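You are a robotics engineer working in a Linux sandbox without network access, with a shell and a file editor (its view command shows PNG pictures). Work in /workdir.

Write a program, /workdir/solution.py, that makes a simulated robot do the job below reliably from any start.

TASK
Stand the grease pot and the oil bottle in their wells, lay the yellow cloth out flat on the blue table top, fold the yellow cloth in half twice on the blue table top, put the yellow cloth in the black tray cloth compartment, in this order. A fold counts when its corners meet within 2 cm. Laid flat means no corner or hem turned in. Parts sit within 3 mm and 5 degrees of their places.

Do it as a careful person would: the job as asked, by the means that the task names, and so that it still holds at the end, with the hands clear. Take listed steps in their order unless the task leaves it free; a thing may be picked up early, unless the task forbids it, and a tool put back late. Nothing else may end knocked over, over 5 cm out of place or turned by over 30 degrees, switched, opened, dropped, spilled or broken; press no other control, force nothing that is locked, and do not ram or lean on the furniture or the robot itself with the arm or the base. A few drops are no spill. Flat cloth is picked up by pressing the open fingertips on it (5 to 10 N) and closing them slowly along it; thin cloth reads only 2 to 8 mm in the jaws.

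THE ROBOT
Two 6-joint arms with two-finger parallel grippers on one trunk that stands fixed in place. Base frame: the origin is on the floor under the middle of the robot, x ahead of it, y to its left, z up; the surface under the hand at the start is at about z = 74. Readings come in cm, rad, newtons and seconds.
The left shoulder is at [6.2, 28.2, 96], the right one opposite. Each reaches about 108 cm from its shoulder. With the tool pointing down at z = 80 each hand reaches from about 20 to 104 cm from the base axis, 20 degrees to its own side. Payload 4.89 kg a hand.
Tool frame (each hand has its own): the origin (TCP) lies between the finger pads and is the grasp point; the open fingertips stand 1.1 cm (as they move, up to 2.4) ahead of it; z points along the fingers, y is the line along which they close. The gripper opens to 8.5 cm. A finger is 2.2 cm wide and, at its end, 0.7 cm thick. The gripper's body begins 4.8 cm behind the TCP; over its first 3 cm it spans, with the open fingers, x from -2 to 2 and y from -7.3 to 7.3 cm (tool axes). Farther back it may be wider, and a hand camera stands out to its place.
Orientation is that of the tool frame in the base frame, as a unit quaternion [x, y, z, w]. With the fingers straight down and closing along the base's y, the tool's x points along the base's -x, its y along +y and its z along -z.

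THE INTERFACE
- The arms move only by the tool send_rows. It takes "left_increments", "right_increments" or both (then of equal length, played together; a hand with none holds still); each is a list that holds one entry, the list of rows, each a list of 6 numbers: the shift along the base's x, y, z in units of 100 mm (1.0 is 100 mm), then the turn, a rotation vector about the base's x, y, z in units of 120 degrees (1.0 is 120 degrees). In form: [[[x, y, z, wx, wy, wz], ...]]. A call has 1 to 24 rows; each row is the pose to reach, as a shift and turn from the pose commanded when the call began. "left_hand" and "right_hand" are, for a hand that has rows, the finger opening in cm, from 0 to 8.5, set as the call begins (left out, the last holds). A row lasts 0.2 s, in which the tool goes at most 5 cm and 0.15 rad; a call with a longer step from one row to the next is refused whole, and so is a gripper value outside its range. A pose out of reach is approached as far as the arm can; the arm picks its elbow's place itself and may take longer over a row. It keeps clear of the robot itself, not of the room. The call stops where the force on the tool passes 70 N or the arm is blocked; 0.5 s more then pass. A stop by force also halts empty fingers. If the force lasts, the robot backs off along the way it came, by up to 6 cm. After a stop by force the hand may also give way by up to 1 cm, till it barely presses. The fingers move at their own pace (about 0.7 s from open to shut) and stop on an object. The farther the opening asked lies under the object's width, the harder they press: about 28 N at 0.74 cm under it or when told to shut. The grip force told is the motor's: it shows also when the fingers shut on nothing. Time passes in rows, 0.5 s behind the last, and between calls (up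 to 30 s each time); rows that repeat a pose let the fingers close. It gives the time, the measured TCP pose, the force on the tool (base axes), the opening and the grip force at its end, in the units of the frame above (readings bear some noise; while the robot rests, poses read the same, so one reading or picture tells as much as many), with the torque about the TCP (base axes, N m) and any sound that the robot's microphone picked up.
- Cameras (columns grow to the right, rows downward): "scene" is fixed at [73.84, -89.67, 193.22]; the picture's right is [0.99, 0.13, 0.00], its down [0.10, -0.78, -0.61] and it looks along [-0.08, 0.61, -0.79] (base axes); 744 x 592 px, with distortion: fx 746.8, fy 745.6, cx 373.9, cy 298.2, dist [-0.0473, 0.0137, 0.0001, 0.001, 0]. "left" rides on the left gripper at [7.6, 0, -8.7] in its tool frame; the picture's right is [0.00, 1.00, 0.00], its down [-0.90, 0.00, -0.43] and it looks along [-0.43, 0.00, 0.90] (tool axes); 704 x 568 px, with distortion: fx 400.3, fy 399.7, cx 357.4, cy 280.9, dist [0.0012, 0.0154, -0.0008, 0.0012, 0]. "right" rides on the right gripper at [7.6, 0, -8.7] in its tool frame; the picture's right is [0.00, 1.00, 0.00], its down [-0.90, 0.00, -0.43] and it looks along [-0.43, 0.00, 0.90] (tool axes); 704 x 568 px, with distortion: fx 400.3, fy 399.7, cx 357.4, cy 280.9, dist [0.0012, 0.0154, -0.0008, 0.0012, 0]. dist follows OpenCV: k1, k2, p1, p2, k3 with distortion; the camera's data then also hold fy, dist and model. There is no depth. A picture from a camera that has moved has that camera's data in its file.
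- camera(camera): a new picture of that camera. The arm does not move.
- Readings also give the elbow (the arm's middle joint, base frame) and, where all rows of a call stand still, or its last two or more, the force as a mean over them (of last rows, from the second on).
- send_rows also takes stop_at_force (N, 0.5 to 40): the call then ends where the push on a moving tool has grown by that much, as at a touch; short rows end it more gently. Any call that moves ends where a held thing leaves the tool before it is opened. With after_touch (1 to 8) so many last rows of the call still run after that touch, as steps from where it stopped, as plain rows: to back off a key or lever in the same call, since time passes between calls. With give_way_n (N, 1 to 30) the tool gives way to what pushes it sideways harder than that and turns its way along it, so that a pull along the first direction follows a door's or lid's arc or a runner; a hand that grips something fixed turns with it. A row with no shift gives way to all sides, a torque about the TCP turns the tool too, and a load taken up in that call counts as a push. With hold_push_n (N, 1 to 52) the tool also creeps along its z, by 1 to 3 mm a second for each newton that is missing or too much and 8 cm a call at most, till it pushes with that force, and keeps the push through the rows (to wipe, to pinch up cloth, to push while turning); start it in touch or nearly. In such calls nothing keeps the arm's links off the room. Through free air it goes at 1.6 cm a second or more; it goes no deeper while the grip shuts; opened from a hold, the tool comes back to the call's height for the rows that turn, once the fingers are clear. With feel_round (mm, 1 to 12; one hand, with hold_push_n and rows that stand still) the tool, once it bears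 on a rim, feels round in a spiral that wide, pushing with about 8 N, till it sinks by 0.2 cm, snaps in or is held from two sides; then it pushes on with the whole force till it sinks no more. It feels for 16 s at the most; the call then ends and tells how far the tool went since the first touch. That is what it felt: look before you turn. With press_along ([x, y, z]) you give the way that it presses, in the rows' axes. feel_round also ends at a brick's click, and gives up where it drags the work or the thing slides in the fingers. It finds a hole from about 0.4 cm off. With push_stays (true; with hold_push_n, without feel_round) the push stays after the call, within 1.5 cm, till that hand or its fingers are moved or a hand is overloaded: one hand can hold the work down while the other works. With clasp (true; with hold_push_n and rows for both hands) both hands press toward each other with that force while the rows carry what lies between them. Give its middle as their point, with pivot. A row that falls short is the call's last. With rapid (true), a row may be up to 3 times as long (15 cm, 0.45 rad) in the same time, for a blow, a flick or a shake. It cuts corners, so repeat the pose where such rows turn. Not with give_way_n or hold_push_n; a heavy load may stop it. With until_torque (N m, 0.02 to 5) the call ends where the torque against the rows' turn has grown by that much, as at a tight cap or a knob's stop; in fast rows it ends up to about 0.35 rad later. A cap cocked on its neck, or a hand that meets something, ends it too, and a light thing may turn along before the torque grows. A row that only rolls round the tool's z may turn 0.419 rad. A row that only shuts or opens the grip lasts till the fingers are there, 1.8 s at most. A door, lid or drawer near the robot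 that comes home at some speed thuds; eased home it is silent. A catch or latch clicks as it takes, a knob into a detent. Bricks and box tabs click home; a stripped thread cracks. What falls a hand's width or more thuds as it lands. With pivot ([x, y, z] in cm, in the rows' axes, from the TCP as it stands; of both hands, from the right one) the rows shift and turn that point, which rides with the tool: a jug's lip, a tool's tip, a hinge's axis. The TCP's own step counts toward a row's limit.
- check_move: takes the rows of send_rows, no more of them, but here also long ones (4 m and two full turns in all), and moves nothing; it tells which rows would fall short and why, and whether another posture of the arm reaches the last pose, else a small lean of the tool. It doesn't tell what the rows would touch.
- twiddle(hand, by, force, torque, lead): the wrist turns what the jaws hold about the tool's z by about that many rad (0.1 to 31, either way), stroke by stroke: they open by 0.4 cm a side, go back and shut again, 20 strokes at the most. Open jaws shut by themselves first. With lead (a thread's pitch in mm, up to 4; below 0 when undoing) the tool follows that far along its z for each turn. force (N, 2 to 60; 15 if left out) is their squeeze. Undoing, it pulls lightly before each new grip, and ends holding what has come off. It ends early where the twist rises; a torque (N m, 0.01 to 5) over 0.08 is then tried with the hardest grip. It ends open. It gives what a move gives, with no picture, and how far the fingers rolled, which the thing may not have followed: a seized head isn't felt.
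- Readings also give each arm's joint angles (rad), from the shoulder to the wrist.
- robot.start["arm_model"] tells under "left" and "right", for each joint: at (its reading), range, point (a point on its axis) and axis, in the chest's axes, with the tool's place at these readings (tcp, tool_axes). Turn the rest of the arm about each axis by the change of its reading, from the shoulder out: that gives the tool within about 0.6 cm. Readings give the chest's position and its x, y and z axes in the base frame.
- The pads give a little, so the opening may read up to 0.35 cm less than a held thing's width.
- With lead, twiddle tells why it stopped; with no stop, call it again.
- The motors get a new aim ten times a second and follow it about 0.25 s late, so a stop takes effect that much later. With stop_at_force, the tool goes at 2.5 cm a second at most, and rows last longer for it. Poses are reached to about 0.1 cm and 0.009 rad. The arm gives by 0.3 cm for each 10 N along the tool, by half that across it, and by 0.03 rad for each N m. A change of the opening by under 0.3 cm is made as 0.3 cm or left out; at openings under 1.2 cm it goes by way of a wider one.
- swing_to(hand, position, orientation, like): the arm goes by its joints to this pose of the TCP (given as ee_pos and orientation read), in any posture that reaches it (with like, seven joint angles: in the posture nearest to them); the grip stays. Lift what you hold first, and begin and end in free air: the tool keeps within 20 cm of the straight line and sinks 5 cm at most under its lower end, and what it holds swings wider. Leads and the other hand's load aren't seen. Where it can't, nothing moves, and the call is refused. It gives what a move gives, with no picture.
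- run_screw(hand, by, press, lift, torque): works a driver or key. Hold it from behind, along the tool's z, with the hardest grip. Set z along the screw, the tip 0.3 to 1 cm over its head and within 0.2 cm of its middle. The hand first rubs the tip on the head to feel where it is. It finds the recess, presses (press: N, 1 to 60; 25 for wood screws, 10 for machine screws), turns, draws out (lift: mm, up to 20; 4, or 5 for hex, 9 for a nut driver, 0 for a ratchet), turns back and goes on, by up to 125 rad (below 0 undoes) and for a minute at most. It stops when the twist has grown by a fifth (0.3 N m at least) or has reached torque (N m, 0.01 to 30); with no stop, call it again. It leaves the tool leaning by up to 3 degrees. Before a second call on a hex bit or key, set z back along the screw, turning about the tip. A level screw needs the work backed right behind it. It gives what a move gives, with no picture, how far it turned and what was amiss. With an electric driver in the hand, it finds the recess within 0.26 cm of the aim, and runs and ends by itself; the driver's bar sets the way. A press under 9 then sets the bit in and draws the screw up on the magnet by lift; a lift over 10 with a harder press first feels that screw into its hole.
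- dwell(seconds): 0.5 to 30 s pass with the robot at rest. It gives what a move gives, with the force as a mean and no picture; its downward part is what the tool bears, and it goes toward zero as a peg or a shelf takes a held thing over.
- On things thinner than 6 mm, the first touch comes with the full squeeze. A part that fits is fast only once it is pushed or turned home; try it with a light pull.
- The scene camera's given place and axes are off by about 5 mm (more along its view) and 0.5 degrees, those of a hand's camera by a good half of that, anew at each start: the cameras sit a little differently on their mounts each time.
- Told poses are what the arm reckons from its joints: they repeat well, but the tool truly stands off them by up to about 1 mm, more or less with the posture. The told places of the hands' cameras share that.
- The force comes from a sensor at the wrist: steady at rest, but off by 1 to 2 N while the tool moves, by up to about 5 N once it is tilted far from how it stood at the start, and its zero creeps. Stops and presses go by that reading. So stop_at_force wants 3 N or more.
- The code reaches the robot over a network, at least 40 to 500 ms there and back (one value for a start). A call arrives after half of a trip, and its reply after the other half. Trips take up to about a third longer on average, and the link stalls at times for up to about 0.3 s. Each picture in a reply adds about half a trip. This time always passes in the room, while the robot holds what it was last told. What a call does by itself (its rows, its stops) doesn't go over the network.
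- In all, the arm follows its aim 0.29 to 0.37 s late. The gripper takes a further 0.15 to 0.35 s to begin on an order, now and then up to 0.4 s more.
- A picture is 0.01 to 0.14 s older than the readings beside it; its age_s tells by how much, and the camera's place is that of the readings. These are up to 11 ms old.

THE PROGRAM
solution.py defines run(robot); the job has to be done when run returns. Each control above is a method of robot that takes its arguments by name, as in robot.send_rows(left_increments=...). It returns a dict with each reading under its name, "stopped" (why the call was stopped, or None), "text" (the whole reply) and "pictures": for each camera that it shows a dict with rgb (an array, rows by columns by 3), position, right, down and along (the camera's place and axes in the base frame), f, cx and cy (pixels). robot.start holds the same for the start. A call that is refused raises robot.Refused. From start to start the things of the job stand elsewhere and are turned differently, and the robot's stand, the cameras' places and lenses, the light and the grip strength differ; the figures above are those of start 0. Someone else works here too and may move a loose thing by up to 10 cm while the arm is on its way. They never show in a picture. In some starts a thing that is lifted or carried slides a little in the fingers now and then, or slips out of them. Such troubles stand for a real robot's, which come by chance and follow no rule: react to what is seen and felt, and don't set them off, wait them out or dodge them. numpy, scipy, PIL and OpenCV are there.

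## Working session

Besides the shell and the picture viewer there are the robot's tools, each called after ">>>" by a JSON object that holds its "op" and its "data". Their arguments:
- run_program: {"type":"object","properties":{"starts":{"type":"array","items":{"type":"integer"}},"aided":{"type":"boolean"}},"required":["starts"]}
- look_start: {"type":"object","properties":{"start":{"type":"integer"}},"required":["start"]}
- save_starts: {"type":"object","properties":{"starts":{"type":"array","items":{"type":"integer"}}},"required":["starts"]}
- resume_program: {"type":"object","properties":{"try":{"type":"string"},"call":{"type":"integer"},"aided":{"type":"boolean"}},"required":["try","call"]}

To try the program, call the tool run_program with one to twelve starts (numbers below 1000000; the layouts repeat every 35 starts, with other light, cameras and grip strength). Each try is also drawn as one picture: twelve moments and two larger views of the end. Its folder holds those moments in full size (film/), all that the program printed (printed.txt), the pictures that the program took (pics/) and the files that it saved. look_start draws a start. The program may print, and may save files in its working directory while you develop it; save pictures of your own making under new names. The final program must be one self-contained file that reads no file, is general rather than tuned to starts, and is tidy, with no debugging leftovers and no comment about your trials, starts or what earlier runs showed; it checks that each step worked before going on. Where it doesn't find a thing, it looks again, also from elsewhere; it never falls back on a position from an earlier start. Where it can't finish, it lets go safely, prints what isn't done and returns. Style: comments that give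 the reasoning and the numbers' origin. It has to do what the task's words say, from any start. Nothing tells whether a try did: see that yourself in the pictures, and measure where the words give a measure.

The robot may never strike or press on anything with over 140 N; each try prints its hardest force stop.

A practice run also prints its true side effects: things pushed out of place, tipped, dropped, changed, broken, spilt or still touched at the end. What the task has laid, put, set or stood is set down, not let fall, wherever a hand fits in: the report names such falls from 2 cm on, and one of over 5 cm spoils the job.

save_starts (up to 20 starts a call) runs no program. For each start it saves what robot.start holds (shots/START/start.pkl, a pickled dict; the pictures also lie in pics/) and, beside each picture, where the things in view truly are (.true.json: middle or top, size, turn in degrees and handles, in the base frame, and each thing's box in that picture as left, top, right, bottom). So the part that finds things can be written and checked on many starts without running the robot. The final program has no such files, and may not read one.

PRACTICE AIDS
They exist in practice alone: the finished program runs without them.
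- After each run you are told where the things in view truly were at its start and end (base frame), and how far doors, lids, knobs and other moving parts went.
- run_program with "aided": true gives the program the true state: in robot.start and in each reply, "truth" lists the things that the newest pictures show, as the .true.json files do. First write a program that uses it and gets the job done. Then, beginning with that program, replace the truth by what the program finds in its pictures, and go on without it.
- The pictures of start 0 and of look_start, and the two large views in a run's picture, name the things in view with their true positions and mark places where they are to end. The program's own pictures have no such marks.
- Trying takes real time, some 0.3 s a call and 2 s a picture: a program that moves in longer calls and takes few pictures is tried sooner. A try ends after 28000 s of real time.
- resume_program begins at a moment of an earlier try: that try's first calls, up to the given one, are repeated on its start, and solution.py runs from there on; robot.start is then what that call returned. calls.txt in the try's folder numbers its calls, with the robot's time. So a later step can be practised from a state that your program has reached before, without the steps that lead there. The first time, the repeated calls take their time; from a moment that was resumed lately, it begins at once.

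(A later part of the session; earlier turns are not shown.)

```bash
cd /workdir && sed -n 300,560p dev/e_cloth.py; cat dev/z_main.py
```

```text
        for before, gap in zip(gaps, gaps[1:]):
            body.send({hand: [[*map(float, (gap - before) / 2 * out / 10), 0, 0, 0, 0]] * 3}, {hand: gap}, hold_push_n=push)

    choices = [(hand, closing_along(out, turn)) for hand in HANDS for turn in (-1.6, 1.6)]
    choices = [(hand, yaw) for hand, yaw in choices if all(
        Arm(hand, at(hand, yaw, gap)).fits and bench.room(hand, raised(at(hand, yaw, gap), 0.5), gap) > 0 for gap in (span, wide))]
    log('SMOOTH', len(choices))  # DEV
    if not choices:
        return
    hand, yaw = min(choices, key=lambda choice: 10 * np.linalg.norm(at(*choice, span)[4:]) + 0.1 * abs(choice[1])
                    + Arm(choice[0], at(*choice, span)).stretch / 100)
    start, press = at(hand, yaw, narrow, wide - narrow), at(hand, yaw, span)
    bench.travel({hand: raised(start, 3), other(hand): PARK[other(hand)]}, {hand: narrow})
    work(start, np.linspace(narrow, wide, int(wide - narrow) + 2), 4)
    if bend:
        body.move({hand: raised(body.at(hand), 0.5)})
        body.move({hand: raised(press, body.at(hand)[2] - press[2])}, jaws={hand: span})
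        work(press, (span, span - bend, span), 6)
    body.move({hand: raised(body.at(hand), 5)}, speed=2)


# ---------------------------------------------------------------------------
# Laying the cloth out. It is taken by two corners, hung up taut, and drawn
# down onto the table towards the robot. Where a grip was no true corner, the
# cloth still opens further and shows more corners for the next round.
# ---------------------------------------------------------------------------

LEANS = (0.6, 0.4, 0.2, 0.0)  # of fingers that lay a hem down, the best first
TRUE_CORNER = 4  # the doubt up to which a corner is treated as a true one


def lane(bench, width=0.0):
    """Where so wide a cloth is laid down: from this far x to this near x, along this y.

    Nearer in than 46 cm the wrists crowd each other, the knuckles need 9 cm to the wall, and the
    folds need room beside the tray. A draw of 37 cm, more than the cloth's length, drags its far hem straight.
    """
    near = max(bench.low[0] + 8, 46)
    tray_side = bench.tray.point([TRAY_LOW, (TRAY_HIGH[0], TRAY_LOW[1])])[:, 1].min()
    return min(near + 37, bench.high[0] - 9), near, tray_side - max(22, width / 2 + 5)


def release_height(lean):
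    """Upright fingers set down on the table would crease the cloth round their tips; leaning ones may go lower."""
    return 2.8 - 1.3 * lean


def grip_for_laying(hand, corner, partner, half_turns, skew):
    """A true corner is taken square to the hem that leads to its partner, with the outer finger just off that hem.

    Fingers that pull along the hem would hold it taut between them, and a pinch on the very tip creases it for good.
    """
    if corner.doubt > TRUE_CORNER:
        edge, inwards, along, pinches = corner.tip + 0.2 * corner.inwards, corner.inwards, np.zeros(2), (PLAIN, SCOOP, DEEP)
    else:
        hems = [towards(heading(corner.inwards) + turn) for turn in (-np.pi / 4, np.pi / 4)]
        inwards, along = sorted(hems, key=lambda hem: hem @ (partner.tip - corner.tip))
        edge, pinches = corner.tip + 1.3 * along, (PLAIN, LEANING, SCOOP)
    return Grip(hand, edge, inwards, along, closing_along(inwards, half_turns * np.pi) + skew, pinches)


class Lay:
    """The way by which two grips hang the cloth up and lay it down towards the robot, with the hands abreast."""

    HEIGHT = 36  # the hanging cloth is just off the table

    def __init__(self, bench, cloth, corners, styles):
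        """styles gives for each hand the half turns of its wrist, and how far its jaws are askew to the corner."""
        self.bench = bench
        self.far, self.near, _ = lane(bench)
        across = unit(corners[0].tip - corners[1].tip)
        inwards = left_of(across) * np.sign(left_of(across) @ (cloth.middle - corners[0].tip))
        self.turn = wrap(np.pi / 2 - heading(across))
        self.straight = is_open(cloth) and all(corner.doubt <= TRUE_CORNER for corner in corners)
        self.hold({hand: grip_for_laying(hand, corner, partner, *style)
                   for hand, corner, partner, style in zip(HANDS, corners, corners[::-1], styles)})
        # In the air the pinched edges are turned to lie along the line between the hands.
        self.yaws = {hand: grip.yaw - skew + wrap(heading(inwards) - heading(grip.inwards), np.pi) + self.turn
                     for (hand, grip), (_, skew) in zip(self.grips.items(), styles)}
        self.cost = abs(self.turn) + 4 * sum(abs(skew) for _, skew in styles) + sum(
            0.3 * abs(p[3] - Arm(hand, p).bearing) + 0.5 * abs(self.yaws[hand] + SIDE[hand] * np.pi / 2)
            + 3 * np.linalg.norm(p[4:]) for hand, p in self.starts.items())

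    def hold(self, grips):
        self.grips, self.starts = grips, {hand: grip.poses()[1] for hand, grip in grips.items()}
        self.width = dist(*(p[:2] for p in self.starts.values()))

    def abreast(self, width, stations):
        """Both hands' poses at these (x, height, lean), so far apart."""
        y = lane(self.bench, width)[2]
        return {hand: [within_reach(hand, pose((x, y + SIDE[hand] * width / 2), TABLE_Z + z, self.yaws[hand], (lean, 0)))
                       for x, z, lean in stations] for hand in HANDS}

    def up(self):
        start = np.mean([p[:2] for p in self.starts.values()], axis=0)
        end, ways = np.array([self.far - 8, lane(self.bench, self.width)[2]]), {hand: [] for hand in HANDS}
        for share in np.linspace(0, 1, 9)[1:]:
            turned = np.clip((share - 0.25) / 0.75, 0, 1)
            across = towards(np.pi / 2 - self.turn * (1 - turned)) * (self.width / 2 - min(1, 4 * share))
            for hand, grip in self.starts.items():
                ways[hand].append(within_reach(hand, pose(
                    start + turned * (end - start) + SIDE[hand] * across, TABLE_Z + self.HEIGHT * min(1, 1.6 * share),
                    grip[3] + turned * (self.yaws[hand] - grip[3]))))
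        return ways

    def down(self, width, lean=0.0):
        return self.abreast(width, [(self.far, 33, 0), (self.far - 4, 27.5, 0), ((self.far + self.near) / 2, 16, 0.2 * lean),
                                    (self.near + 6, 5, 0.9 * lean), (self.near, release_height(lean), lean)])

    def possible(self):
        return (all(grip.possible(self.bench) for grip in self.grips.values()) and clearance(*self.starts.values()) > 1
                and passable(self.bench, self.down(29)) and passable(self.bench, self.up()))


def plan_lay(bench, cloth, tried):
    """The lay by the likeliest pair of neighbouring corners that the hands can take. tried holds pairs of places."""
    pairs = []
    for a, b in itertools.permutations(corners_of(cloth)[:14], 2):
        span, turn = dist(a.tip, b.tip), abs(wrap(np.pi / 2 - heading(a.tip - b.tip)))
        again = sum(all(min(dist(corner.tip, xy) for xy in places) < 3.5 for corner in (a, b)) for places in tried)
        if span > 12 and turn < 2.2:
            doubt = np.log(max(a.doubt, 1.5) * max(b.doubt, 1.5))
            # A pinch bends the tip under. Only on the cloth's other side can that be smoothed out.
            same_side = left_of(a.tip - b.tip) @ (cloth.middle - a.tip) < 0
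            pairs.append((doubt - min(span, 31) / 20 + 2 * (span > CLOTH_SIDE + 1.5) + 1.2 * again + 0.2 * turn
                          + same_side * (3 if is_open(cloth) else 0.05), a, b))
    styles = list(itertools.product((-1, 0, 1), (-0.5, 0, 0.5)))
    for cost, a, b in sorted(pairs, key=lambda pair: pair[0]):
        lays = [Lay(bench, cloth, (a, b), both) for both in itertools.product(styles, repeat=2)]
        for lay in sorted(lays, key=lambda lay: lay.cost):
            if lay.possible():
                log('PAIR', round(cost, 2), [(c.tip.round(1).tolist(), round(c.doubt, 1), nearest_own(c.tip)) for c in (a, b)], round(lay.turn, 1), 'flip' * bool(left_of(a.tip - b.tip) @ (cloth.middle - a.tip) > 0))  # DEV
                return lay
    return None


def spread(bench, lay):
    """Hangs the pinched cloth up, draws it taut and lays it down; gives the places where it was let go."""
    body, width = bench.body, lay.width - 0.3
    body.carry(lay.up(), speed=3)
    if len(holding(body)) == 2 and not lay.straight:
        body.follow(lay.abreast(lay.width, [(lay.far - 8, lay.HEIGHT, 0)]), speed=3)
        body.follow(lay.abreast(42, [(lay.far - 8, lay.HEIGHT, 0)]), speed=0.5, stop_at_force=3.5)
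        width = dist(*(body.at(hand)[:2] for hand in HANDS)) - 0.8  # slack, so that the hem is not stretched
    lean = next((lean for lean in LEANS if passable(bench, lay.down(width, lean))), 0)
    log('TAUT', round(width, 1), [body.gap(hand) for hand in HANDS], lean, lay.straight)  # DEV
    down = lay.down(width, lean)
    if len(holding(body)) == 2:
        body.move({hand: way[0] for hand, way in down.items()}, speed=2)
        body.carry({hand: way[1:] for hand, way in down.items()}, speed=2.5)
        let_go_of_hem(body, HANDS, -AHEAD)
    elif holding(body):
        lay_alone(bench, holding(body)[0])
    else:
        body.set_jaws(dict.fromkeys(HANDS, OPEN))
    return [way[-1][:2] for way in down.values()]


def lay_alone(bench, hand):
    """One hand lifts the cloth clear, even if it hangs by its diagonal, and lays it down in the lane."""
    body, (far, near, y), height = bench.body, lane(bench), TABLE_Z + 46
    body.set_jaws({other(hand): OPEN})
    body.follow(bench.ways_to({other(hand): PARK[other(hand)]})[0])
    now = body.at(hand)
    tops = [within_reach(hand, pose((x, y), height, now[3])) for x in np.linspace(far, near, 12)]
    top = next((p for p in tops if Arm(hand, p).fits), tops[-1])
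    way = [*between(now, pose(now, height, now[3]), 4), top, *between(pose(top, TABLE_Z + 38, now[3]), pose((near, y), TABLE_Z + 2.8, now[3]), 4)]
    body.carry({hand: [within_reach(hand, p) for p in way]}, speed=3)
    let_go_of_hem(body, [hand], -AHEAD)


def fetch(bench, cloth):
    """Where no two corners can be had, one hand brings the cloth into the lane; it then shows other corners."""
    for corner in [*corners_of(cloth), Corner(cloth.middle, AHEAD, np.inf)]:
        for hand in (bench.nearer(corner.tip), other(bench.nearer(corner.tip))):
            yaw = closing_along(corner.inwards, Arm(hand, pose(corner.tip, TABLE_Z)).bearing)
            grip = Grip(hand, corner.tip, corner.inwards, np.zeros(2), yaw, (DEEP, SCOOP, DEEP))
            if grip.possible(bench):
                log('FETCH', hand, corner)  # DEV
                bench.travel({other(hand): PARK[other(hand)]})
                if take(bench, cloth, {hand: grip}):
                    lay_alone(bench, hand)
                return
    raise Trouble("the cloth lies out of reach")


def tip_of(bench, corner, axes):
    """How far the cloth's tip falls short of corner, and how high it stands: from a view straight down and a slanting one.

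    axes point outwards along the two hems.
    """
    out, reaches, slants, short = unit(axes.sum(0)), [], [], None
    for aside, slant in ((2, 0.0), (-10, 0.3)):
        shot = bench.look(bench.nearer(corner), corner + aside * out, 22, closing_along(out, 0), slant * out)
        cloth = cloth_in(bench, shot, corner - 3 * out, 20)
        if cloth is None:
            return np.inf, 0.0
        reaches.append(np.max((cloth.outline - corner) @ out))
        slants.append((corner - shot.place[:2]) @ out / (shot.place[2] - TABLE_Z))
        if short is None:  # hems are seldom quite straight, so the tip is measured against their last few cm
            offsets = (cloth.outline - corner) @ axes.T
            hems = [offsets[np.abs(offsets[:, 1 - k] + 3) < 1.5, k].max(initial=-9) for k in (0, 1)]
            short = max(sum(hems) / np.sqrt(2), -0.8) - reaches[0]
    return short, (reaches[1] - reaches[0]) / (slants[1] - slants[0])


def settle_tips(bench, cloth):
    """Smooths the tips that stand up or lie turned over; gives the outline, and whether all four now lie flat."""
    open_tips, stroked, flat = [0, 1, 2, 3], set(), True
    for bend, share in ((1.2, 0), (1.4, 0.5), (1.5, 0), (1.5, 1), (0, 0)):
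        corners = Quadrangle(cloth).facing(AHEAD)
        for k in list(open_tips):
            # Creases from a pinch run along the far or the near hem, so the first bend is square to these.
            axes = np.array([unit(corners[k] - corners[3 - k]), unit(corners[k] - corners[k ^ 1])])
            short, height = tip_of(bench, corners[k], axes)
            log('TIP', k, round(short, 2), round(height, 2), own_offsets([corners[k]]))  # DEV
            if height > 0.75 and bend:
                out = unit([1 - share, share] @ axes)
                edge = corners[k] - 1.05 * axes.sum(0) + (0.5 if share == 0.5 else 1.05) * out
                smooth(bench, edge, out, 3.5 + 2 * max(short - 0.8, 0), bend)
            elif 0.5 < short < 5 and k not in stroked and bend:
                stroked.add(k)
                smooth(bench, corners[k] + axes.sum(0), unit(axes.sum(0)), 2 * short + 3, 0)
            else:
                open_tips.remove(k)
                flat = flat and short <= 0.6 and height < 1.1
        cloth = find_cloth(bench, cloth.middle)
        if not open_tips or not is_open(cloth):
            break
    return cloth, flat and not open_tips


def lay_flat(bench, anew):
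    """Lays the cloth out; gives its outline. With anew it is laid at least once, even if it lies flat."""
    near, tried = (bench.low + bench.high) / 2 + [-5, -3], []
    for round_ in range(14):
        cloth = find_cloth(bench, near)
        log('CLOTH', round(cloth.area), cloth_truth(), [(round(c.doubt, 1), nearest_own(c.tip)) for c in corners_of(cloth) if c.doubt != 12])  # DEV
        if is_open(cloth) and (round_ or not anew):
            cloth, tips_flat = settle_tips(bench, cloth)
            if unevenness(cloth) <= 1 and tips_flat:
                return cloth
        near = cloth.middle
        lay = plan_lay(bench, cloth, tried) if len(tried) < 4 else None
        if lay is None:
            fetch(bench, cloth)
            tried = []
            continue
        grips = take(bench, cloth, lay.grips)
        if grips:
            lay.hold(grips)
            tried = [spread(bench, lay)]
            near = np.mean(tried[0], axis=0) + 12.5 * AHEAD
        else:
            tried.append([p[:2] for p in lay.starts.values()])
    raise Trouble("the cloth does not come to lie flat")


# ---------------------------------------------------------------------------
# The job
# ---------------------------------------------------------------------------

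CLOTH_STEPS = ("lay the cloth out flat", "fold the cloth twice", "put the cloth in its compartment")
ATTEMPTS = 5


def hands_off(bench):
    """Sets down whatever is held, lets go, and takes the hands away."""
    body = bench.body
    loaded = [hand for hand in holding(body) if body.squeeze(hand) > 5]
    if loaded:
        body.move({hand: raised(body.at(hand), TABLE_Z + 1 - body.at(hand)[2]) for hand in loaded}, speed=0.5, stop_at_force=4)
    body.set_jaws({hand: body.gap(hand) + 1.5 for hand in HANDS})
    bench.travel(PARK)


def see_to_cloth(bench, undone):
    """Lays the cloth out, folds it and puts it away. What has gone wrong on the way is mended by starting over."""
    for attempt in range(ATTEMPTS):
        undone[:] = CLOTH_STEPS
        try:
            cloth = lay_flat(bench, anew=attempt > 0)
            log('FLAT DONE'); order_of(cloth)  # DEV
            undone.pop(0)
            for layers, way in ((1, -AHEAD), (2, -left_of(AHEAD))):
                cloth = fold_in_half(bench, cloth, way, layers)
            undone.pop(0)
            put_away(bench, cloth)
            undone.pop(0)
            return
        except Trouble as trouble:
            print(f"Attempt {attempt + 1} at the cloth has failed: {trouble}.")
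            hands_off(bench)


def run(robot):
    bench, parts_undone, cloth_undone = Bench(Body(robot)), list(PARTS), list(CLOTH_STEPS)
    DEV['bench'] = bench  # DEV
    try:
        bench.calibrate()
        for part in PARTS:
            stand_in_well(bench, part)
            parts_undone.remove(part)
        log('PARTS DONE')  # DEV
        see_to_cloth(bench, cloth_undone)
        hand = bench.nearer(bench.tray.origin)
        parts_undone = [part for part in PARTS if not any(in_well(bench, hand, part, yaw) for yaw in (0, -1.3, 1.3))]
        for part in list(parts_undone):
            stand_in_well(bench, part)
            parts_undone.remove(part)
    except (Trouble, robot.Refused) as trouble:
        print(f"Stopped: {trouble}.")
    try:
        hands_off(bench)
    except (Trouble, robot.Refused) as trouble:
        print(f"The hands could not be parked: {trouble}.")
    undone = [f"stand the {part.name} in its well" for part in parts_undone] + cloth_undone
    print("Not done: " + "; ".join(undone) + "." if undone else "The job is done.")
```

```bash
cd /workdir && cat dev/dbg.py dev/r15.py dev/t_all.py; cat tools/pick.py tools/off.py
```

```text
# ---- development only -------------------------------------------------------
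import os, pickle, time
_T0 = time.time(); _N = [0]; TRUTH = {}; DEV = {}
def START(): return int(os.getcwd().split('start')[-1].split('_')[0])
def _remember(reply):
    for t in reply.get('truth') or []: TRUTH[t['name']] = t
def cloth_truth():
    c = TRUTH.get('yellow cloth')
    return None if c is None else (c['own_corners'], c['lies_open'], c['top_z'])
def corner_gaps():
    c = np.array(TRUTH['yellow cloth']['own_corners'])
    return {f'{i}{j}': round(dist(c[i], c[j]), 1) for i in range(4) for j in range(i + 1, 4)}
_LOG = open('log.txt', 'w')
def log(*a): print(*a, file=_LOG, flush=True)
_print = print
def print(*a, **k):
    if 'file' not in k: _print(*a, file=_LOG, flush=True)
    _print(*a, **k)
_send, _picture = Body.send, Body.picture
def send(self, rows, jaws=None, **options):
    _send(self, rows, jaws, **options)
    L = self.readings; _N[0] += 1
    s = ' | '.join(f"{h[0]} {np.round(self.at(h), 2).tolist()} F{L[h+'_contact_force']} g{L[h+'_finger_gap']}/{L[h+'_grasp_force']}" for h in rows)
    log(f"   #{_N[0]} [{time.time()-_T0:5.0f}] t={L['time_s']} n={len(next(iter(rows.values())))} {jaws or ''} {options or ''} {s}", (L['stopped'] or '')[:110])
    extra = [l for l in L['text'].split('\n') if not l.startswith(('time_s', 'left_', 'right_', 'chest', 'left joints', 'right joints', 'truth')) and l.strip() and l != L['stopped']]
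    extra = [l for l in extra if not l.startswith('stops so far')]
    if extra: log('      TEXT:', ' / '.join(extra)[:500])
def picture(self, camera, tag=''):
    r = self.robot.camera(camera=camera); _N[0] += 1
    TRUTH.pop('yellow cloth', None); _remember(r)
    P = r['pictures'][camera]
    rec = dict(pic={k: v for k, v in P.items() if k != 'rgb'}, png=cv2.imencode('.png', np.asarray(P['rgb'], np.uint8))[1], truth=r.get('truth'), reply={k: v for k, v in self.readings.items() if k not in ('pictures', 'truth', 'text')})
    if 'bench' in DEV and camera in HANDS: rec['mount'] = DEV['bench'].mounts[camera]; rec['bench'] = dict(low=DEV['bench'].low, high=DEV['bench'].high, tray=DEV['bench'].tray and vars(DEV['bench'].tray))
    if not tag:
        import inspect
        tag = '-'.join(f.function for f in inspect.stack()[1:5] if f.function not in ('shoot', 'look', 'view', 'run', '<module>', '<dictcomp>', '<listcomp>'))
    pickle.dump(rec, open(f'p{_N[0]:03d}_{camera}_{tag}.pkl', 'wb'))
    log(f'   #{_N[0]} PIC {camera} {tag}', cloth_truth() or '')
    return P
Body.send, Body.picture = send, picture
def nearest_own(xy):
    c = cloth_truth()
    if c is None: return None
    d = [dist(p[:2], xy) for p in c[0]]; k = int(np.argmin(d))
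    return f'{k}:{d[k]:.1f}'
def restore(robot, run):
    "the bench as it was in an earlier try"
    import glob
    body = Body(robot); body.readings = robot.dwell(seconds=0.5); bench = Bench(body); DEV['bench'] = bench
    for h in HANDS:
        d = pickle.load(open(sorted(glob.glob(f'/workdir/runs/{run}/p*_{h}_*.pkl'))[-1], 'rb')); bench.mounts[h] = d['mount']
    bench.low, bench.high = d['bench']['low'], d['bench']['high']; bench.tray = Tray(d['bench']['tray']['origin'], d['bench']['tray']['turn'])
    for p in PARTS: bench.posts[p.name] = (bench.tray.point(p.well), p.width / 2, TRAY_FLOOR + p.height)
    return bench
def stage(f, *a):
    try: return f(*a)
    except Exception:
        import traceback; log(traceback.format_exc()); print('EXC', traceback.format_exc()[-90:])
def own_offsets(quad):
    "true corners against the fitted quadrangle: distance and height"
    if not cloth_truth(): return ''
    c = np.array(cloth_truth()[0]); out = []
    for q in quad:
        k = int(np.argmin(np.linalg.norm(c[:, :2] - q, axis=1))); out.append(f'{k}:{dist(c[k, :2], q):.1f}/{c[k, 2] - 74.1:.1f}')
    return ' '.join(out)
def stack(tag):
    if not cloth_truth(): return
    c = np.array(cloth_truth()[0]); m = c.mean(0); xy = max(dist(p[:2], q[:2]) for p in c for q in c)
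    log('STACK', tag, '3d', max(corner_gaps().values()), 'xy', round(xy, 1), [(k, (c[k] - [m[0], m[1], 74.1]).round(1).tolist()) for k in DEV.get('order', range(4))])
def report(tag, cloth):
    log('RIDGE', tag, len(ridges_of(cloth, 1.2)), len(ridges_of(cloth, 2)))
    if not cloth_truth() or 'order' not in DEV: return
    c = np.array(cloth_truth()[0]); fr, fl, nl, nr = DEV['order']
    if tag.endswith('2'): log('FOLD1', tag, 'T-B', (c[fl] - c[nl]).round(1), (c[fr] - c[nr]).round(1), 'z', (c[[nl, nr], 2] - 74.1).round(1))
    else: stack(tag)
def order_of(cloth):
    if not cloth_truth(): return
    c = np.array(cloth_truth()[0]); DEV['order'] = [int(np.argmin(np.linalg.norm(c[:, :2] - q, axis=1))) for q in Quadrangle(cloth).facing(np.array([1.0, 0]))]; return DEV['order']
def own(): return np.array(cloth_truth()[0])
def note(body, hand, tag):
    body.picture(hand, tag); c = own(); log('C', tag, [(c[k] - [*DEV['o'], 74.1]).round(1).tolist() for k in DEV['order']], body.force('left'), body.force('right'))
def pinned(bench, hand, out, aside, top, plan):
    body = bench.body; yaw = closing_along(out, 0); pinner = other(hand)
    def at(outer, gap, z): return pose(outer - gap / 2 * out, TABLE_Z + z - tips_short(gap), yaw)
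    edge = DEV['o'] + (((own()[top, :2] - DEV['o']) @ aside) - 1.0) * aside
    pin = pose(edge - 11 * out - 0.5 * aside, TABLE_Z, heading(out), 0.7 * out)
    log('C clear', clearance(pin, at(edge - 5 * out, 1.4, 0)), bench.room(pinner, pin), Arm(pinner, pin).fits)
    bench.travel({pinner: raised(pin, 3), hand: at(edge - 5 * out, 1.4, 3)}, {pinner: 1.5, hand: 1.4})
    body.move({pinner: raised(pin, -0.5)}, speed=0.5, stop_at_force=4)
    body.stay([pinner], 2, hold_push_n=10, push_stays=True, press_along=[0, 0, -1])
    for step in plan:
        if step[0] == 'stroke':
            body.move({hand: at(edge - 5 * out, 1.4, 3)}, jaws={hand: 1.4})
            body.move({hand: at(edge - 5 * out, 1.4, -0.5)}, speed=0.5, stop_at_force=3)
            body.move({hand: body.at(hand) + [*(step[2] * out), 0, 0, 0, 0]}, speed=0.6, hold_push_n=step[1])
        else:
            _, span, inside, bend, sym = step
            c = own(); tip = edge + ((c[top, :2] - edge) @ out + 0.2 * (c[top, 2] - 74.5)) * out
            body.move({hand: at(tip - inside * out, span, 3)}, jaws={hand: span})
            body.move({hand: at(tip - inside * out, span, -0.5)}, speed=0.5, stop_at_force=5)
            body.send({hand: [[*map(float, -(0 if sym else bend / 2) * out / 10), 0, 0, 0, 0]] * 4}, {hand: span - bend}, hold_push_n=5)
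        note(body, hand, 'down')
        body.move({hand: raised(body.at(hand), 4)}, speed=2)
        note(body, hand, str(step))
def main(robot):
    run_ = {711: '055_start711', 702: '055_start702'}[START()]
    bench = restore(robot, run_); DEV['order'] = [0, 1, 2, 3]; body = bench.body
    body.picture('right', 'x'); DEV['o'] = own()[3, :2]; note(body, 'right', 'start')
    out = {711: unit([-0.05, -1]), 702: unit([0.22, -1])}[START()]
    pinned(bench, 'right', out, -left_of(out), 2, [('stroke', 3, 5.5), ('tent', 2.8, 0.55, 0.8, False), ('tent', 3.6, 0.55, 1.3, False)])
def run(robot): stage(main, robot)
_run = run
def run(robot): stage(_run, robot)
ATTEMPTS = 2
"pick.py COLS WIDTH run_start:call,call... : top views of these pictures (env SIZE, RAW), with the true corners"
exec(open('/workdir/tools/off.py').read())
cols,w=int(sys.argv[1]),int(sys.argv[2]); ims=[];lab=[]
for a in sys.argv[3:]:
    a,_,ns=a.partition(':')
    for n in ns.split(','):
        f=glob.glob(f'/workdir/runs/{a}/p{int(n):03d}_*.pkl')[0]
        s=shot(f); t=s.truth.get('yellow cloth')
        c=np.array(t['own_corners']) if t else np.zeros((0,3)); size=float(os.environ.get('SIZE',46))
        if os.environ.get('RAW') or not t:
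            im=s.rgb[:,:,::-1].copy(); P=lambda q:tuple(int(round(v)) for v in s.pixels(q))
        else:
            v=TopView(s,t['centre'][:2],size,74.3,w/size); im=img(v); P=lambda q:px(v,s.on_level(s.pixels(q),74.3)[0])
        for k,q in enumerate(c):
            cv2.circle(im,P(q),2,(0,0,255),1); cv2.putText(im,f'{k}',P(q+[-0.3,0.3,0]),0,0.35,(0,0,200),1)
        ims.append(im); lab.append(a.split('start')[-1]+' '+os.path.basename(f)[:5])
show(ims,cols,w=w,labels=lab)
"offline: the program's parts, and saved pictures as Shots"
import sys,glob,pickle,os
sys.path.insert(0,'/workdir/tools')
from pk import load
from mont import montage
for _f in ('a_core','b_vision','c_bench','d_parts','e_cloth','f_fold'):
    if os.path.exists(f'/workdir/dev/{_f}.py'): exec(compile(open(f'/workdir/dev/{_f}.py').read(),_f,'exec'))
np.set_printoptions(precision=2,suppress=True,linewidth=200)
class _R: pass
def shot(f,mount=None):
    d=load(f); r=_R(); r.start=d['reply']; b=Body(r); h='left' if '_left_' in os.path.basename(f) else 'right'
    s=Shot(d['pic'],b.at(h),b.gap(h),np.array(d.get('mount',np.zeros(6))) if mount is None else mount); s.hand=h; s.file=f; s.pose=b.at(h)
    s.truth={t['name']:t for t in d.get('truth') or []}
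    return s
def shots(g): return [shot(f) for f in sorted(glob.glob(g))]
def runs(n): return sorted(glob.glob(f'/workdir/runs/{n}_*'),key=lambda d:int(d.split('start')[-1].split('_')[0]))
def img(v): return (np.clip(v.rgb[:,:,::-1],0,1)*255*np.where(v.seen,1,0.4)[...,None]).astype(np.uint8).copy()
def px(v,xy): return tuple(int(round(t)) for t in ((np.asarray(xy)[:2]-v.origin)*v.scale)[::-1])
def show(ims,cols,w=None,labels=None): cv2.imwrite('/workdir/tmp/m.jpg',montage(ims,cols,labels=labels or ['']*len(ims),**({'w':w} if w else {})))
TRUTH={}; DEV={}
def log(*a):
    if os.environ.get('V'): print('   ',*a)
def own_offsets(*a): return ''
def nearest_own(x): return None
def cloth_truth(): return None
def bench_of(f):
    d=load(f); b=Bench(None); b.low,b.high=d['bench']['low'],d['bench']['high']; t=d['bench']['tray']; b.tray=t and Tray(t['origin'],t['turn']); return b
```

```bash
cd /workdir && cat dev/b_vision.py | sed -n 1,220p
```

```text
# ---------------------------------------------------------------------------
# Seeing. All measuring is done with the hands' cameras, in top views: pictures
# redrawn as they fall on a level plane of known height.
# ---------------------------------------------------------------------------

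TABLE_Z = 74.0
CAMERA_AT = np.array([7.6, 0.0, -8.7])  # tool frame
SIGHT = unit([-0.21, 0.0, 0.98])        # middle of the picture's part above the fingers


def viewpoint(hand, xy, height, yaw=0.0, slant=(0.0, 0.0)):
    """A pose from which the hand's camera, so high over the table, looks at xy; slant is a lean of the hand."""
    target = np.append(xy, TABLE_Z)
    outwards = unit(target[:2] - ARM_FOOT[:2] * [1, SIDE[hand]])
    for angle in np.arange(0, 0.9, 0.05):
        p = pose((0, 0), 0, yaw, slant + angle * outwards)
        tool = axes_of(p)
        ray = tool @ SIGHT
        p[:3] = target + ray * height / ray[2] - tool @ CAMERA_AT + TIP * tool[:, 2]
        if Arm(hand, p).stretch <= LONGEST - 1:
            break
    return p


class Shot:
    """A hand camera's picture with its geometry."""

    def __init__(self, picture, hand_pose, gap, mount):
        self.rgb = np.asarray(picture["rgb"], np.uint8)
        self.told_axes = np.array([picture["right"], picture["down"], picture["along"]], float)
        self.told_place = np.array(picture["position"], float)
        self.lens = np.array([[picture["f"], 0, picture["cx"]], [0, picture["fy"], picture["cy"]], [0, 0, 1]])
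        self.distortion = np.array(picture["dist"], float)
        self.remount(mount)
        self.free = self.past_fingers(hand_pose, gap)

    def remount(self, mount):
        """Allows for the camera's true seat: a shift and a turn in its own axes."""
        self.place = self.told_place + mount[:3] @ self.told_axes
        self.axes = cv2.Rodrigues(mount[3:])[0] @ self.told_axes

    def pixels(self, points):
        x, y, depth = np.moveaxis((np.asarray(points) - self.place) @ self.axes.T, -1, 0)
        x, y = (np.clip(v / np.maximum(depth, 1e-3), -3, 3) for v in (x, y))
        k1, k2, p1, p2, k3 = self.distortion
        r2 = x * x + y * y
        swell = 1 + r2 * (k1 + r2 * (k2 + r2 * k3))
        bent = np.stack([x * swell + 2 * p1 * x * y + p2 * (r2 + 2 * x * x),
                         y * swell + 2 * p2 * x * y + p1 * (r2 + 2 * y * y)], axis=-1)
        return bent * self.lens.diagonal()[:2] + self.lens[:2, 2]

    def on_level(self, pixels, z):
        """Where the pixels' rays meet the height z."""
        flat = cv2.undistortPoints(np.asarray(pixels, float).reshape(-1, 1, 2), self.lens, self.distortion)[:, 0]
        rays = np.column_stack([flat, np.ones(len(flat))]) @ self.axes
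        return (self.place + rays * ((z - self.place[2]) / rays[:, 2:]))[:, :2]

    def past_fingers(self, hand_pose, gap):
        """The pixels that the hand itself does not cover, from slightly generous boxes round its parts."""
        inner = gap / 2 - 0.3
        parts = [[(x, y, z) for x in (-3.9, 3.9) for y in (-4.5, 4.5) for z in (-6.0, -8)]]
        for side in (-1, 1):
            parts.append([(x, side * y, z) for x in (-1.4, 1.4) for y in (inner, inner + 1.8) for z in (2.6 - gap / 7, -3)])
            parts.append([(x, side * y, z) for x in (-2.0, 2.0) for y, z in
                          ((inner, -2.4), (inner + 2.2, -2.0), (7.2, -6), (2.0, -6))])
        free = np.ones(self.rgb.shape[:2], np.uint8)
        for corners in parts:
            outline = self.pixels(tcp_of(hand_pose) + np.array(corners) @ axes_of(hand_pose).T)
            cv2.fillConvexPoly(free, cv2.convexHull(outline.astype(np.int32)), 0)
        return free


class TopView:
    """A square of a shot as it falls on the height z; rows run along x, columns along y."""

    def __init__(self, shot, middle, size, z, scale):
        self.shot, self.scale = shot, scale
        self.origin = np.asarray(middle, float) - size / 2
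        steps = np.arange(int(size * scale)) / scale
        x, y = np.meshgrid(self.origin[0] + steps, self.origin[1] + steps, indexing="ij")
        where = shot.pixels(np.dstack([x, y, np.full(x.shape, z)])).astype(np.float32)
        smooth = cv2.GaussianBlur(shot.rgb.astype(np.float32) / 255, (0, 0), 0.7)
        self.rgb = cv2.remap(smooth, where, None, cv2.INTER_LINEAR, borderMode=cv2.BORDER_REPLICATE)
        self.seen = cv2.remap(shot.free, where, None, cv2.INTER_NEAREST) > 0
        self.hue, self.colour, self.light = cv2.split(cv2.cvtColor(self.rgb, cv2.COLOR_RGB2HSV))
        self.places = np.dstack([x, y])

    def hued(self, low, high, colour, light=0.12):
        """The places whose hue lies from low to high degrees, at this saturation or more."""
        return self.seen & ((self.hue - low) % 360 < high - low) & (self.colour > colour) & (self.light > light)

    def yellow(self):
        """The cloth's colour, which pales where the picture is over-exposed."""
        return self.hued(33, 68, 0.33, 0.15) | self.hued(42, 80, 0.13, 0.85)

    def within(self, low, high):
        return np.all((self.places > low) & (self.places < high), axis=2)

    def inside(self, patch, margin):
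        """The places that lie inside the patch by this margin."""
        mask = np.zeros(self.seen.shape, np.uint8)
        cv2.fillPoly(mask, [np.round((patch.outline - self.origin) * self.scale)[:, ::-1].astype(np.int32)], 1)
        return cv2.erode(mask, disc(margin * self.scale)) > 0

    def patches(self, mask, least, join=0.0):
        """The patches of mask of at least this area, largest first; gaps narrower than join are bridged."""
        mask = mask.astype(np.uint8)
        if join:
            mask = cv2.morphologyEx(mask, cv2.MORPH_CLOSE, disc(join / 2 * self.scale))
        hidden = cv2.dilate((~self.seen).astype(np.uint8), disc(2), borderValue=1)
        found = [Patch(self, self.origin + c[:, 0, ::-1] / self.scale, not hidden[c[:, 0, 1], c[:, 0, 0]].any())
                 for c in cv2.findContours(mask, cv2.RETR_EXTERNAL, cv2.CHAIN_APPROX_NONE)[0]
                 if cv2.contourArea(c) >= least * self.scale**2]
        return sorted(found, key=lambda patch: -patch.area)


def disc(radius):
    return cv2.getStructuringElement(cv2.MORPH_ELLIPSE, (2 * int(radius) + 1,) * 2)


class Patch:
    """An outline on the level of a top view; whole tells that none of it is out of sight."""

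    def __init__(self, view, outline, whole):
        self.view, self.outline, self.whole = view, outline, whole
        self.points = self.outline.astype(np.float32)
        moments = cv2.moments(self.points)
        self.area = moments["m00"]
        self.middle = np.array([moments["m10"], moments["m01"]]) / max(self.area, 1e-9)
        self.box = cv2.boxPoints(cv2.minAreaRect(self.points)).astype(float)
        self.width, self.length = sorted(dist(self.box[1], corner) for corner in self.box[[0, 2]])

    def depth_of(self, xy):
        """How far inside the outline xy lies."""
        return cv2.pointPolygonTest(self.points, (float(xy[0]), float(xy[1])), True)
```

```bash
cd /workdir && cat dev/c_bench.py
```

```text
# ---------------------------------------------------------------------------
# The bench: the blue top, the tray on it, and how the cameras truly sit.
# The tray's measures were taken from top views; x runs from its wells to its
# cloth compartment, and the origin is the middle of its CLOTH label.
# ---------------------------------------------------------------------------

TOP_SIZE = np.array([69.0, 72.4])
TRAY_FLOOR, TRAY_RIM = TABLE_Z + 0.4, TABLE_Z + 3.0
TRAY_LOW, TRAY_HIGH = np.array([-17.7, -10.75]), np.array([11.3, 10.75])
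COMPARTMENT = np.array([21.6, 20.6])
TRAY_AIM = (-7.2, 3.8)  # where a camera looks to see the labels


class Label(NamedTuple):
    place: tuple
    length: float
    width: float


CLOTH_LABEL = Label((0.0, 0.0), 7.05, 2.05)
GREASE_LABEL = Label((-14.35, 7.62), 4.45, 1.5)
OIL_LABEL = Label((-14.33, -8.26), 2.95, 1.6)


class Tray:
    def __init__(self, origin, turn):
        self.origin, self.turn = origin, turn
        self.axes = np.array([towards(turn), left_of(towards(turn))])

    @classmethod
    def from_labels(cls, places, middles):
        """The second label, next to the wells, gives the place; both give the turn."""
        turn = wrap(heading(middles[1] - middles[0]) - heading(places[1] - places[0]))
        return cls(middles[1] - cls(np.zeros(2), turn).point(places[1]), turn)

    def point(self, xy):
        return self.origin + np.asarray(xy) @ self.axes

    def local(self, xy):
        return (np.asarray(xy) - self.origin) @ self.axes.T

    def outside(self, xy):
        """How far outside the tray the points xy lie."""
        return np.max(np.maximum(TRAY_LOW - self.local(xy), self.local(xy) - TRAY_HIGH), axis=-1)

    def inside(self, xy):
        """How far inside the cloth compartment they lie."""
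        return np.min(COMPARTMENT / 2 - np.abs(self.local(xy)), axis=-1)


def labels_in(shot, near, size=44):
    """Two labels that the shot shows in full: their places on the tray and their middles. None without two."""
    view = TopView(shot, near, size, TRAY_FLOOR, 16)
    ground = cv2.morphologyEx(cv2.blur(view.light, (5, 5)), cv2.MORPH_OPEN, np.ones((53, 53), np.uint8))
    slips = [slip for contrast in (1.6, 2.2)  # glare on the tray passes the first
             for slip in view.patches(view.seen & (view.colour < 0.3) & (view.light > contrast * ground), 3, join=0.3)]

    def like(label):
        """Till the camera's seat is known, lengths may be off by 4 in 100."""
        return [slip for slip in slips if slip.whole and abs(slip.width - label.width) < 0.25
                and abs(slip.length - label.length) < 0.15 + 0.04 * label.length]

    for labels in ((CLOTH_LABEL, GREASE_LABEL), (OIL_LABEL, GREASE_LABEL), (CLOTH_LABEL, OIL_LABEL)):
        places = np.array([label.place for label in labels])
        for pair in itertools.product(*map(like, labels)):
            middles = np.array([slip.box.mean(0) for slip in pair])
            along = Tray.from_labels(places, middles).axes[0]
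            crosswise = all(np.ptp(slip.box @ along) < slip.width + 0.5 for slip in pair)
            if crosswise and abs(dist(*middles) / dist(*places) - 1) < 0.06:
                return places, middles
    return None


def fit_mounts(sightings):
    """Each camera's true seat, the tray, and the worst misfit, from labels seen from several sides.

    A seat is off by about 0.25 cm and 0.005 rad (robot data); an arm by 0.05 cm.
    """
    pixels = [shot.pixels(np.column_stack([middles, [TRAY_FLOOR] * 2])) for _, shot, (_, middles) in sightings]
    usual = np.tile([0.25, 0.25, 0.45, 0.005, 0.005, 0.005], 2)

    def unpack(guess):
        return dict(zip(HANDS, (guess[:12] * usual).reshape(2, 6))), Tray(guess[12:14], guess[14])

    def misfit(guess):
        (mounts, tray), errors = unpack(guess), [guess[:12]]
        for (hand, shot, (places, _)), seen in zip(sightings, pixels):
            shot.remount(mounts[hand])
            errors.append((shot.on_level(seen, TRAY_FLOOR) - tray.point(places)).ravel() / 0.05)
        return np.concatenate(errors)

    first = Tray.from_labels(*sightings[0][2])
    best = least_squares(misfit, np.r_[np.zeros(12), first.origin, first.turn], loss="soft_l1").x
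    return *unpack(best), np.abs(misfit(best)[12:]).max() * 0.05


def blue_top_in(shots):
    """The blue top's least and greatest x and y, and the middle of the tray on it; None if not all is seen."""
    views = [TopView(shot, (70, -10), 130, TABLE_Z, 4) for shot in shots]
    blue_votes = 0
    for view in views:
        # Against the top's own colourfulness, since a camera's cast can tint greys blue.
        bluish, chroma = view.hued(185, 230, 0.1), view.colour * view.light
        blue_votes = blue_votes + (bluish & (chroma > (0.35 * np.percentile(chroma[bluish], 80) if bluish.any() else 1)))
    voters = np.sum([view.seen for view in views], axis=0)
    blue = blue_votes > voters / 2.5
    tops = view.patches(cv2.morphologyEx(blue.astype(np.uint8), cv2.MORPH_OPEN, np.ones((11, 11), np.uint8)), 1500)
    if not tops:
        return None
    low, high = tops[0].outline.min(0), tops[0].outline.max(0)
    if np.abs(high - low - TOP_SIZE).max() > 3:
        return None
    cloth = np.any([view.yellow() & (view.light > 0.4) for view in views], axis=0)
    rest = (voters > 0) & view.within(low, high) & ~blue & ~cloth
    trays = view.patches(cv2.morphologyEx(rest.astype(np.uint8), cv2.MORPH_OPEN, disc(10)), 300)
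    return (low, high, trays[0].middle) if trays else None


# Out of the other arm's way and of its camera's sight.
PARK = {hand: pose((35, 52 * SIDE[hand]), TABLE_Z + 38, 0.3 * SIDE[hand]) for hand in HANDS}
TRAVEL_Z = TABLE_Z + 12  # over the tallest thing on the top, the bottle in its well


def other(hand):
    return HANDS[hand == "left"]


class Bench:
    """What the robot knows of the room, and the moves through free air that depend on it."""

    def __init__(self, body):
        self.body = body
        self.mounts = {hand: np.zeros(6) for hand in HANDS}
        self.low = self.high = self.tray = None
        self.posts = {}  # upright things by name: (xy, radius, top)

    def room(self, hand, p, gap=None, but=None):
        """The least gap between an arm at pose p and the room; with gap, its fingers count too."""
        balls = Arm(hand, p).balls()
        least = min(np.min(self.high[0] - balls[:, 0] - balls[:, 3]), np.min(balls[:, 2] - balls[:, 3] - TABLE_Z))
        if gap is not None:
            balls = np.vstack([balls, fingers_at(p, gap)])
        blocks = [(np.linalg.norm(balls[:, :2] - xy, axis=1) - radius, top)
                  for name, (xy, radius, top) in self.posts.items() if name != but]
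        walls = np.maximum(self.tray.outside(balls[:, :2]), self.tray.inside(balls[:, :2]))
        for aside, top in blocks + [(walls, TRAY_RIM)]:
            least = min(least, np.min(np.hypot(np.maximum(aside, 0), np.maximum(balls[:, 2] - top, 0)) - balls[:, 3]))
        return float(least)

    def ways_to(self, goals):
        """Each hand's poses up, across and down to its goal, and the least gap between the arms on the way."""
        ways = {}
        for hand in HANDS:
            now = self.body.at(hand)
            ends = [raised(p, max(TRAVEL_Z - p[2], 0)) for p in (now, goals.get(hand, now))]
            across = [within_reach(hand, p) for p in between(*ends, 8)[:-1]]
            ways[hand] = [ends[0], *across, ends[1], goals[hand]] if hand in goals else [now] * 10
        return {hand: ways[hand] for hand in goals}, min(map(clearance, ways["left"], ways["right"]))

    def travel(self, goals, jaws=None):
        """Takes empty hands to their goals. Where the arms would meet, they first go aside."""
        if self.ways_to(goals)[1] < 1.5:
            for hand in sorted(HANDS, key=lambda hand: hand in goals):
                if hand not in goals or self.ways_to(goals)[1] < 1.5:
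                    self.body.follow(self.ways_to({hand: PARK[hand]})[0])
        if not self.body.follow(self.ways_to(goals)[0], jaws=jaws) and not self.body.move(goals, 2, jaws):
            raise Trouble("an arm is held up on its way")

    def shoot(self, hand):
        return Shot(self.body.picture(hand), self.body.at(hand), self.body.gap(hand), self.mounts[hand])

    def look(self, hand, xy, height, yaw=0.0, slant=(0.0, 0.0)):
        self.travel({hand: viewpoint(hand, xy, height, yaw, slant), other(hand): PARK[other(hand)]}, {hand: OPEN})
        return self.shoot(hand)

    def nearer(self, xy):
        return min(HANDS, key=lambda hand: dist(xy, ARM_FOOT[:2] * [1, SIDE[hand]]))

    def survey(self):
        """Finds the blue top from high up, with more views till all of it is seen; gives the tray's rough middle."""
        shots = []
        for x, spread in ((39, 26), (60, 24), (34, 38), (72, 36)):
            self.travel({hand: viewpoint(hand, (x, spread * SIDE[hand] - 6), 62) for hand in HANDS}, dict.fromkeys(HANDS, OPEN))
            shots += [self.shoot(hand) for hand in HANDS]
            found = blue_top_in(shots)
            if found:
                self.low, self.high, tray_middle = found
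                return tray_middle
        raise Trouble("the blue top with the tray is not to be seen")

    def calibrate(self):
        """Fits the cameras' seats to the tray's labels, seen from several sides and heights."""
        for _ in range(3):
            near, sightings = self.survey(), []
            for hand in HANDS:
                bearing = Arm(hand, pose(near, TRAVEL_Z)).bearing
                for turn, height in ((-1.9, 34), (-0.8, 46), (0.0, 30), (0.9, 42), (1.9, 32)):
                    shot = self.look(hand, near, height, bearing + turn)
                    labels = labels_in(shot, near)
                    if labels is not None:
                        near = Tray.from_labels(*labels).point(TRAY_AIM)
                        sightings.append((hand, shot, labels))
            if all(sum(seen[0] == hand for seen in sightings) >= 3 for hand in HANDS):
                mounts, tray, worst = fit_mounts(sightings)
                log('CALIB', len(sightings), tray.origin.round(2), round(tray.turn, 3), round(worst, 2), self.low.round(1), self.high.round(1))  # DEV
                if worst < 0.25:  # else the tray was moved meanwhile
                    self.mounts, self.tray = mounts, tray
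                    return
        raise Trouble("the tray's labels are not to be made out")

    def find_tray(self, hand, yaw=0.0):
        """Measures the tray anew, since it stands loose; gives the shot."""
        near = self.tray.point(TRAY_AIM)
        for height, turn in ((30, 0), (42, 0), (48, 1.0), (48, -1.0)):
            shot = self.look(hand, near, height, turn or yaw)
            labels = labels_in(shot, near)
            if labels is not None:
                self.tray = Tray.from_labels(*labels)
                return shot
            if height == 42:
                near = self.survey()
        raise Trouble("the tray's labels are not to be made out")
```

```bash
cd /workdir && ls runs/062_start702 && cat runs/062_start702/log.txt | cut -c1-260
```

```text
calls.txt
film
film.png
log.txt
p001_right_x.pkl
p002_right_start.pkl
p009_right_down.pkl
p011_right_('stroke', 3, 5.5).pkl
p015_right_down.pkl
p017_right_('tent', 2.8, 0.55, 0.8, False).pkl
p021_right_down.pkl
p023_right_('tent', 3.6, 0.55, 1.3, False).pkl
pics
printed.txt
solution.py
   #1 PIC right x ([[37.9, -24.5, 74.2], [38.3, -24.4, 75.9], [38.4, -22.3, 76.0], [38.5, -25.0, 74.1]], 0.25, 76.7)
   #2 PIC right start ([[37.9, -24.5, 74.2], [38.3, -24.4, 75.9], [38.4, -22.3, 76.0], [38.5, -25.0, 74.1]], 0.25, 76.7)
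C start [[-0.6, 0.5, 0.1], [-0.2, 0.6, 1.8], [-0.1, 2.7, 1.9], [0.0, 0.0, 0.0]] [-0.2 -0.5  0.2] [ 0.4 -0.7 -0.4]
C clear 1.5874930148655562 1.5967781525000788 True
   #3 [    6] t=499.6 n=19 {'left': 1.5, 'right': 1.4}  l [38.04, -13.81, 77.01, -1.35, 0.14, -0.68] F[0.4, -1.8, 0.1] g1.52/0.0 | r [38.68, -19.13, 76.97, 0.22, -0.0, -0.01] F[0.5, -0.8, 0.0] g1.41/0.0 
   #4 [    8] t=502.0 n=8  {'stop_at_force': 4} l [38.08, -13.8, 74.66, -1.36, 0.15, -0.69] F[0.1, -2.0, 1.1] g1.52/0.1 stopped in row 8 (left hand): the force on the tool changed by as much as was asked; the commanded pose now li
   #5 [   11] t=503.3 n=2  {'hold_push_n': 10, 'push_stays': True, 'press_along': [0, 0, -1]} l [38.08, -13.79, 74.65, -1.36, 0.15, -0.69] F[-1.6, -0.2, 13.9] g1.56/0.3 
   #6 [   13] t=504.5 n=1 {'right': 1.4}  r [38.73, -19.11, 76.99, 0.22, 0.0, 0.0] F[0.3, -0.5, 0.3] g1.41/0.1 
   #7 [   17] t=506.9 n=8  {'stop_at_force': 3} r [38.72, -19.1, 74.46, 0.21, 0.0, 0.0] F[-0.2, -0.5, 3.2] g1.41/0.1 stopped in row 8 (right hand): the force on the tool changed by as much as was asked; the commanded pose now l
   #8 [   25] t=509.9 n=10  {'hold_push_n': 3} r [39.92, -24.4, 74.45, 0.22, 0.0, -0.0] F[0.2, 1.6, 3.9] g1.41/0.0 
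   #9 PIC right down ([[40.1, -29.8, 74.2], [40.6, -29.5, 76.0], [39.9, -28.0, 75.9], [40.8, -30.1, 74.1]], 0.25, 76.5)
C down [[1.6, -4.8, 0.1], [2.1, -4.5, 1.9], [1.4, -3.0, 1.8], [2.3, -5.1, 0.0]] [-0.2  1.2  9.3] [0.2 1.6 3.9]
   #10 [   31] t=512.0 n=3   r [39.82, -24.52, 78.37, 0.22, 0.0, -0.0] F[0.6, -0.4, -0.5] g1.41/0.1 
   #11 PIC right ('stroke', 3, 5.5) ([[40.2, -29.8, 74.3], [40.6, -29.6, 75.9], [40.0, -27.9, 76.0], [40.8, -30.1, 74.1]], 0.25, 76.6)
C ('stroke', 3, 5.5) [[1.7, -4.8, 0.2], [2.1, -4.6, 1.8], [1.5, -2.9, 1.9], [2.3, -5.1, 0.0]] [-0.2  1.9  9.1] [ 0.6 -0.4 -0.5]
   #12 [   33] t=514.3 n=1 {'right': 2.8}  r [40.32, -26.13, 77.01, 0.22, 0.0, 0.0] F[0.3, 0.0, 0.2] g2.79/0.0 
   #13 [   38] t=516.8 n=8  {'stop_at_force': 5} r [40.34, -26.11, 74.45, 0.22, -0.0, -0.01] F[-0.1, -0.1, 3.1] g2.79/0.4 stopped in row 8 (right hand): the force on the tool changed by as much as was asked; the commanded pose now l
   #14 [   44] t=519.6 n=4 {'right': 1.9999999999999998} {'hold_push_n': 5} r [40.25, -25.75, 74.44, 0.21, -0.0, -0.01] F[0.0, -0.7, 4.3] g2.03/0.9 
   #15 PIC right down ([[40.1, -29.6, 74.4], [40.5, -29.2, 75.8], [40.2, -27.1, 74.4], [40.8, -30.0, 74.1]], 0.25, 76.5)
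C down [[1.6, -4.6, 0.3], [2.0, -4.2, 1.7], [1.7, -2.1, 0.3], [2.3, -5.0, 0.0]] [-0.1  1.3  9.7] [ 0.  -0.7  4.3]
   #16 [   51] t=521.9 n=3   r [40.2, -25.75, 78.32, 0.21, -0.01, -0.0] F[0.5, -0.5, -0.5] g1.99/0.1 
   #17 PIC right ('tent', 2.8, 0.55, 0.8, False) ([[40.1, -29.7, 74.3], [40.5, -29.4, 75.8], [39.4, -27.5, 75.8], [40.8, -30.0, 74.1]], 0.26, 76.5)
C ('tent', 2.8, 0.55, 0.8, False) [[1.6, -4.7, 0.2], [2.0, -4.4, 1.7], [0.9, -2.5, 1.7], [2.3, -5.0, 0.0]] [0.  1.1 9.3] [ 0.5 -0.5 -0.5]
   #18 [   54] t=524.3 n=1 {'right': 3.6}  r [40.04, -25.22, 76.9, 0.21, -0.0, 0.0] F[0.6, -0.4, 0.4] g3.59/0.0 
   #19 [   59] t=526.7 n=8  {'stop_at_force': 5} r [40.07, -25.19, 74.37, 0.22, 0.0, -0.0] F[0.2, -0.1, 3.4] g3.59/0.2 stopped in row 8 (right hand): the force on the tool changed by as much as was asked; the commanded pose now l
   #20 [   64] t=528.5 n=4 {'right': 2.3} {'hold_push_n': 5} r [40.05, -24.67, 74.39, 0.22, 0.01, -0.0] F[0.6, -1.2, 6.4] g2.28/1.9 
   #21 PIC right down ([[39.9, -29.2, 74.3], [40.2, -28.6, 76.0], [38.9, -26.9, 74.3], [40.6, -29.6, 74.1]], 0.25, 76.5)
C down [[1.4, -4.2, 0.2], [1.7, -3.6, 1.9], [0.4, -1.9, 0.2], [2.1, -4.6, 0.0]] [-0.1  1.1  9.3] [ 0.6 -1.2  6.4]
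   #22 [   68] t=530.6 n=3   r [39.95, -24.59, 78.27, 0.22, 0.01, -0.0] F[0.2, -0.1, -0.6] g2.24/0.1 
   #23 PIC right ('tent', 3.6, 0.55, 1.3, False) ([[40.0, -29.5, 74.2], [40.3, -29.1, 75.8], [39.1, -27.4, 75.7], [40.7, -29.9, 74.1]], 0.26, 76.5)
C ('tent', 3.6, 0.55, 1.3, False) [[1.5, -4.5, 0.1], [1.8, -4.1, 1.7], [0.6, -2.4, 1.6], [2.2, -4.9, 0.0]] [-0.1  1.9  9.5] [ 0.2 -0.1 -0.6]
```

```bash
cd /workdir && RAW=1 python3 tools/pick.py 3 560 062_start702:2,9,11,15,21,23
```

```text
(no output)
```

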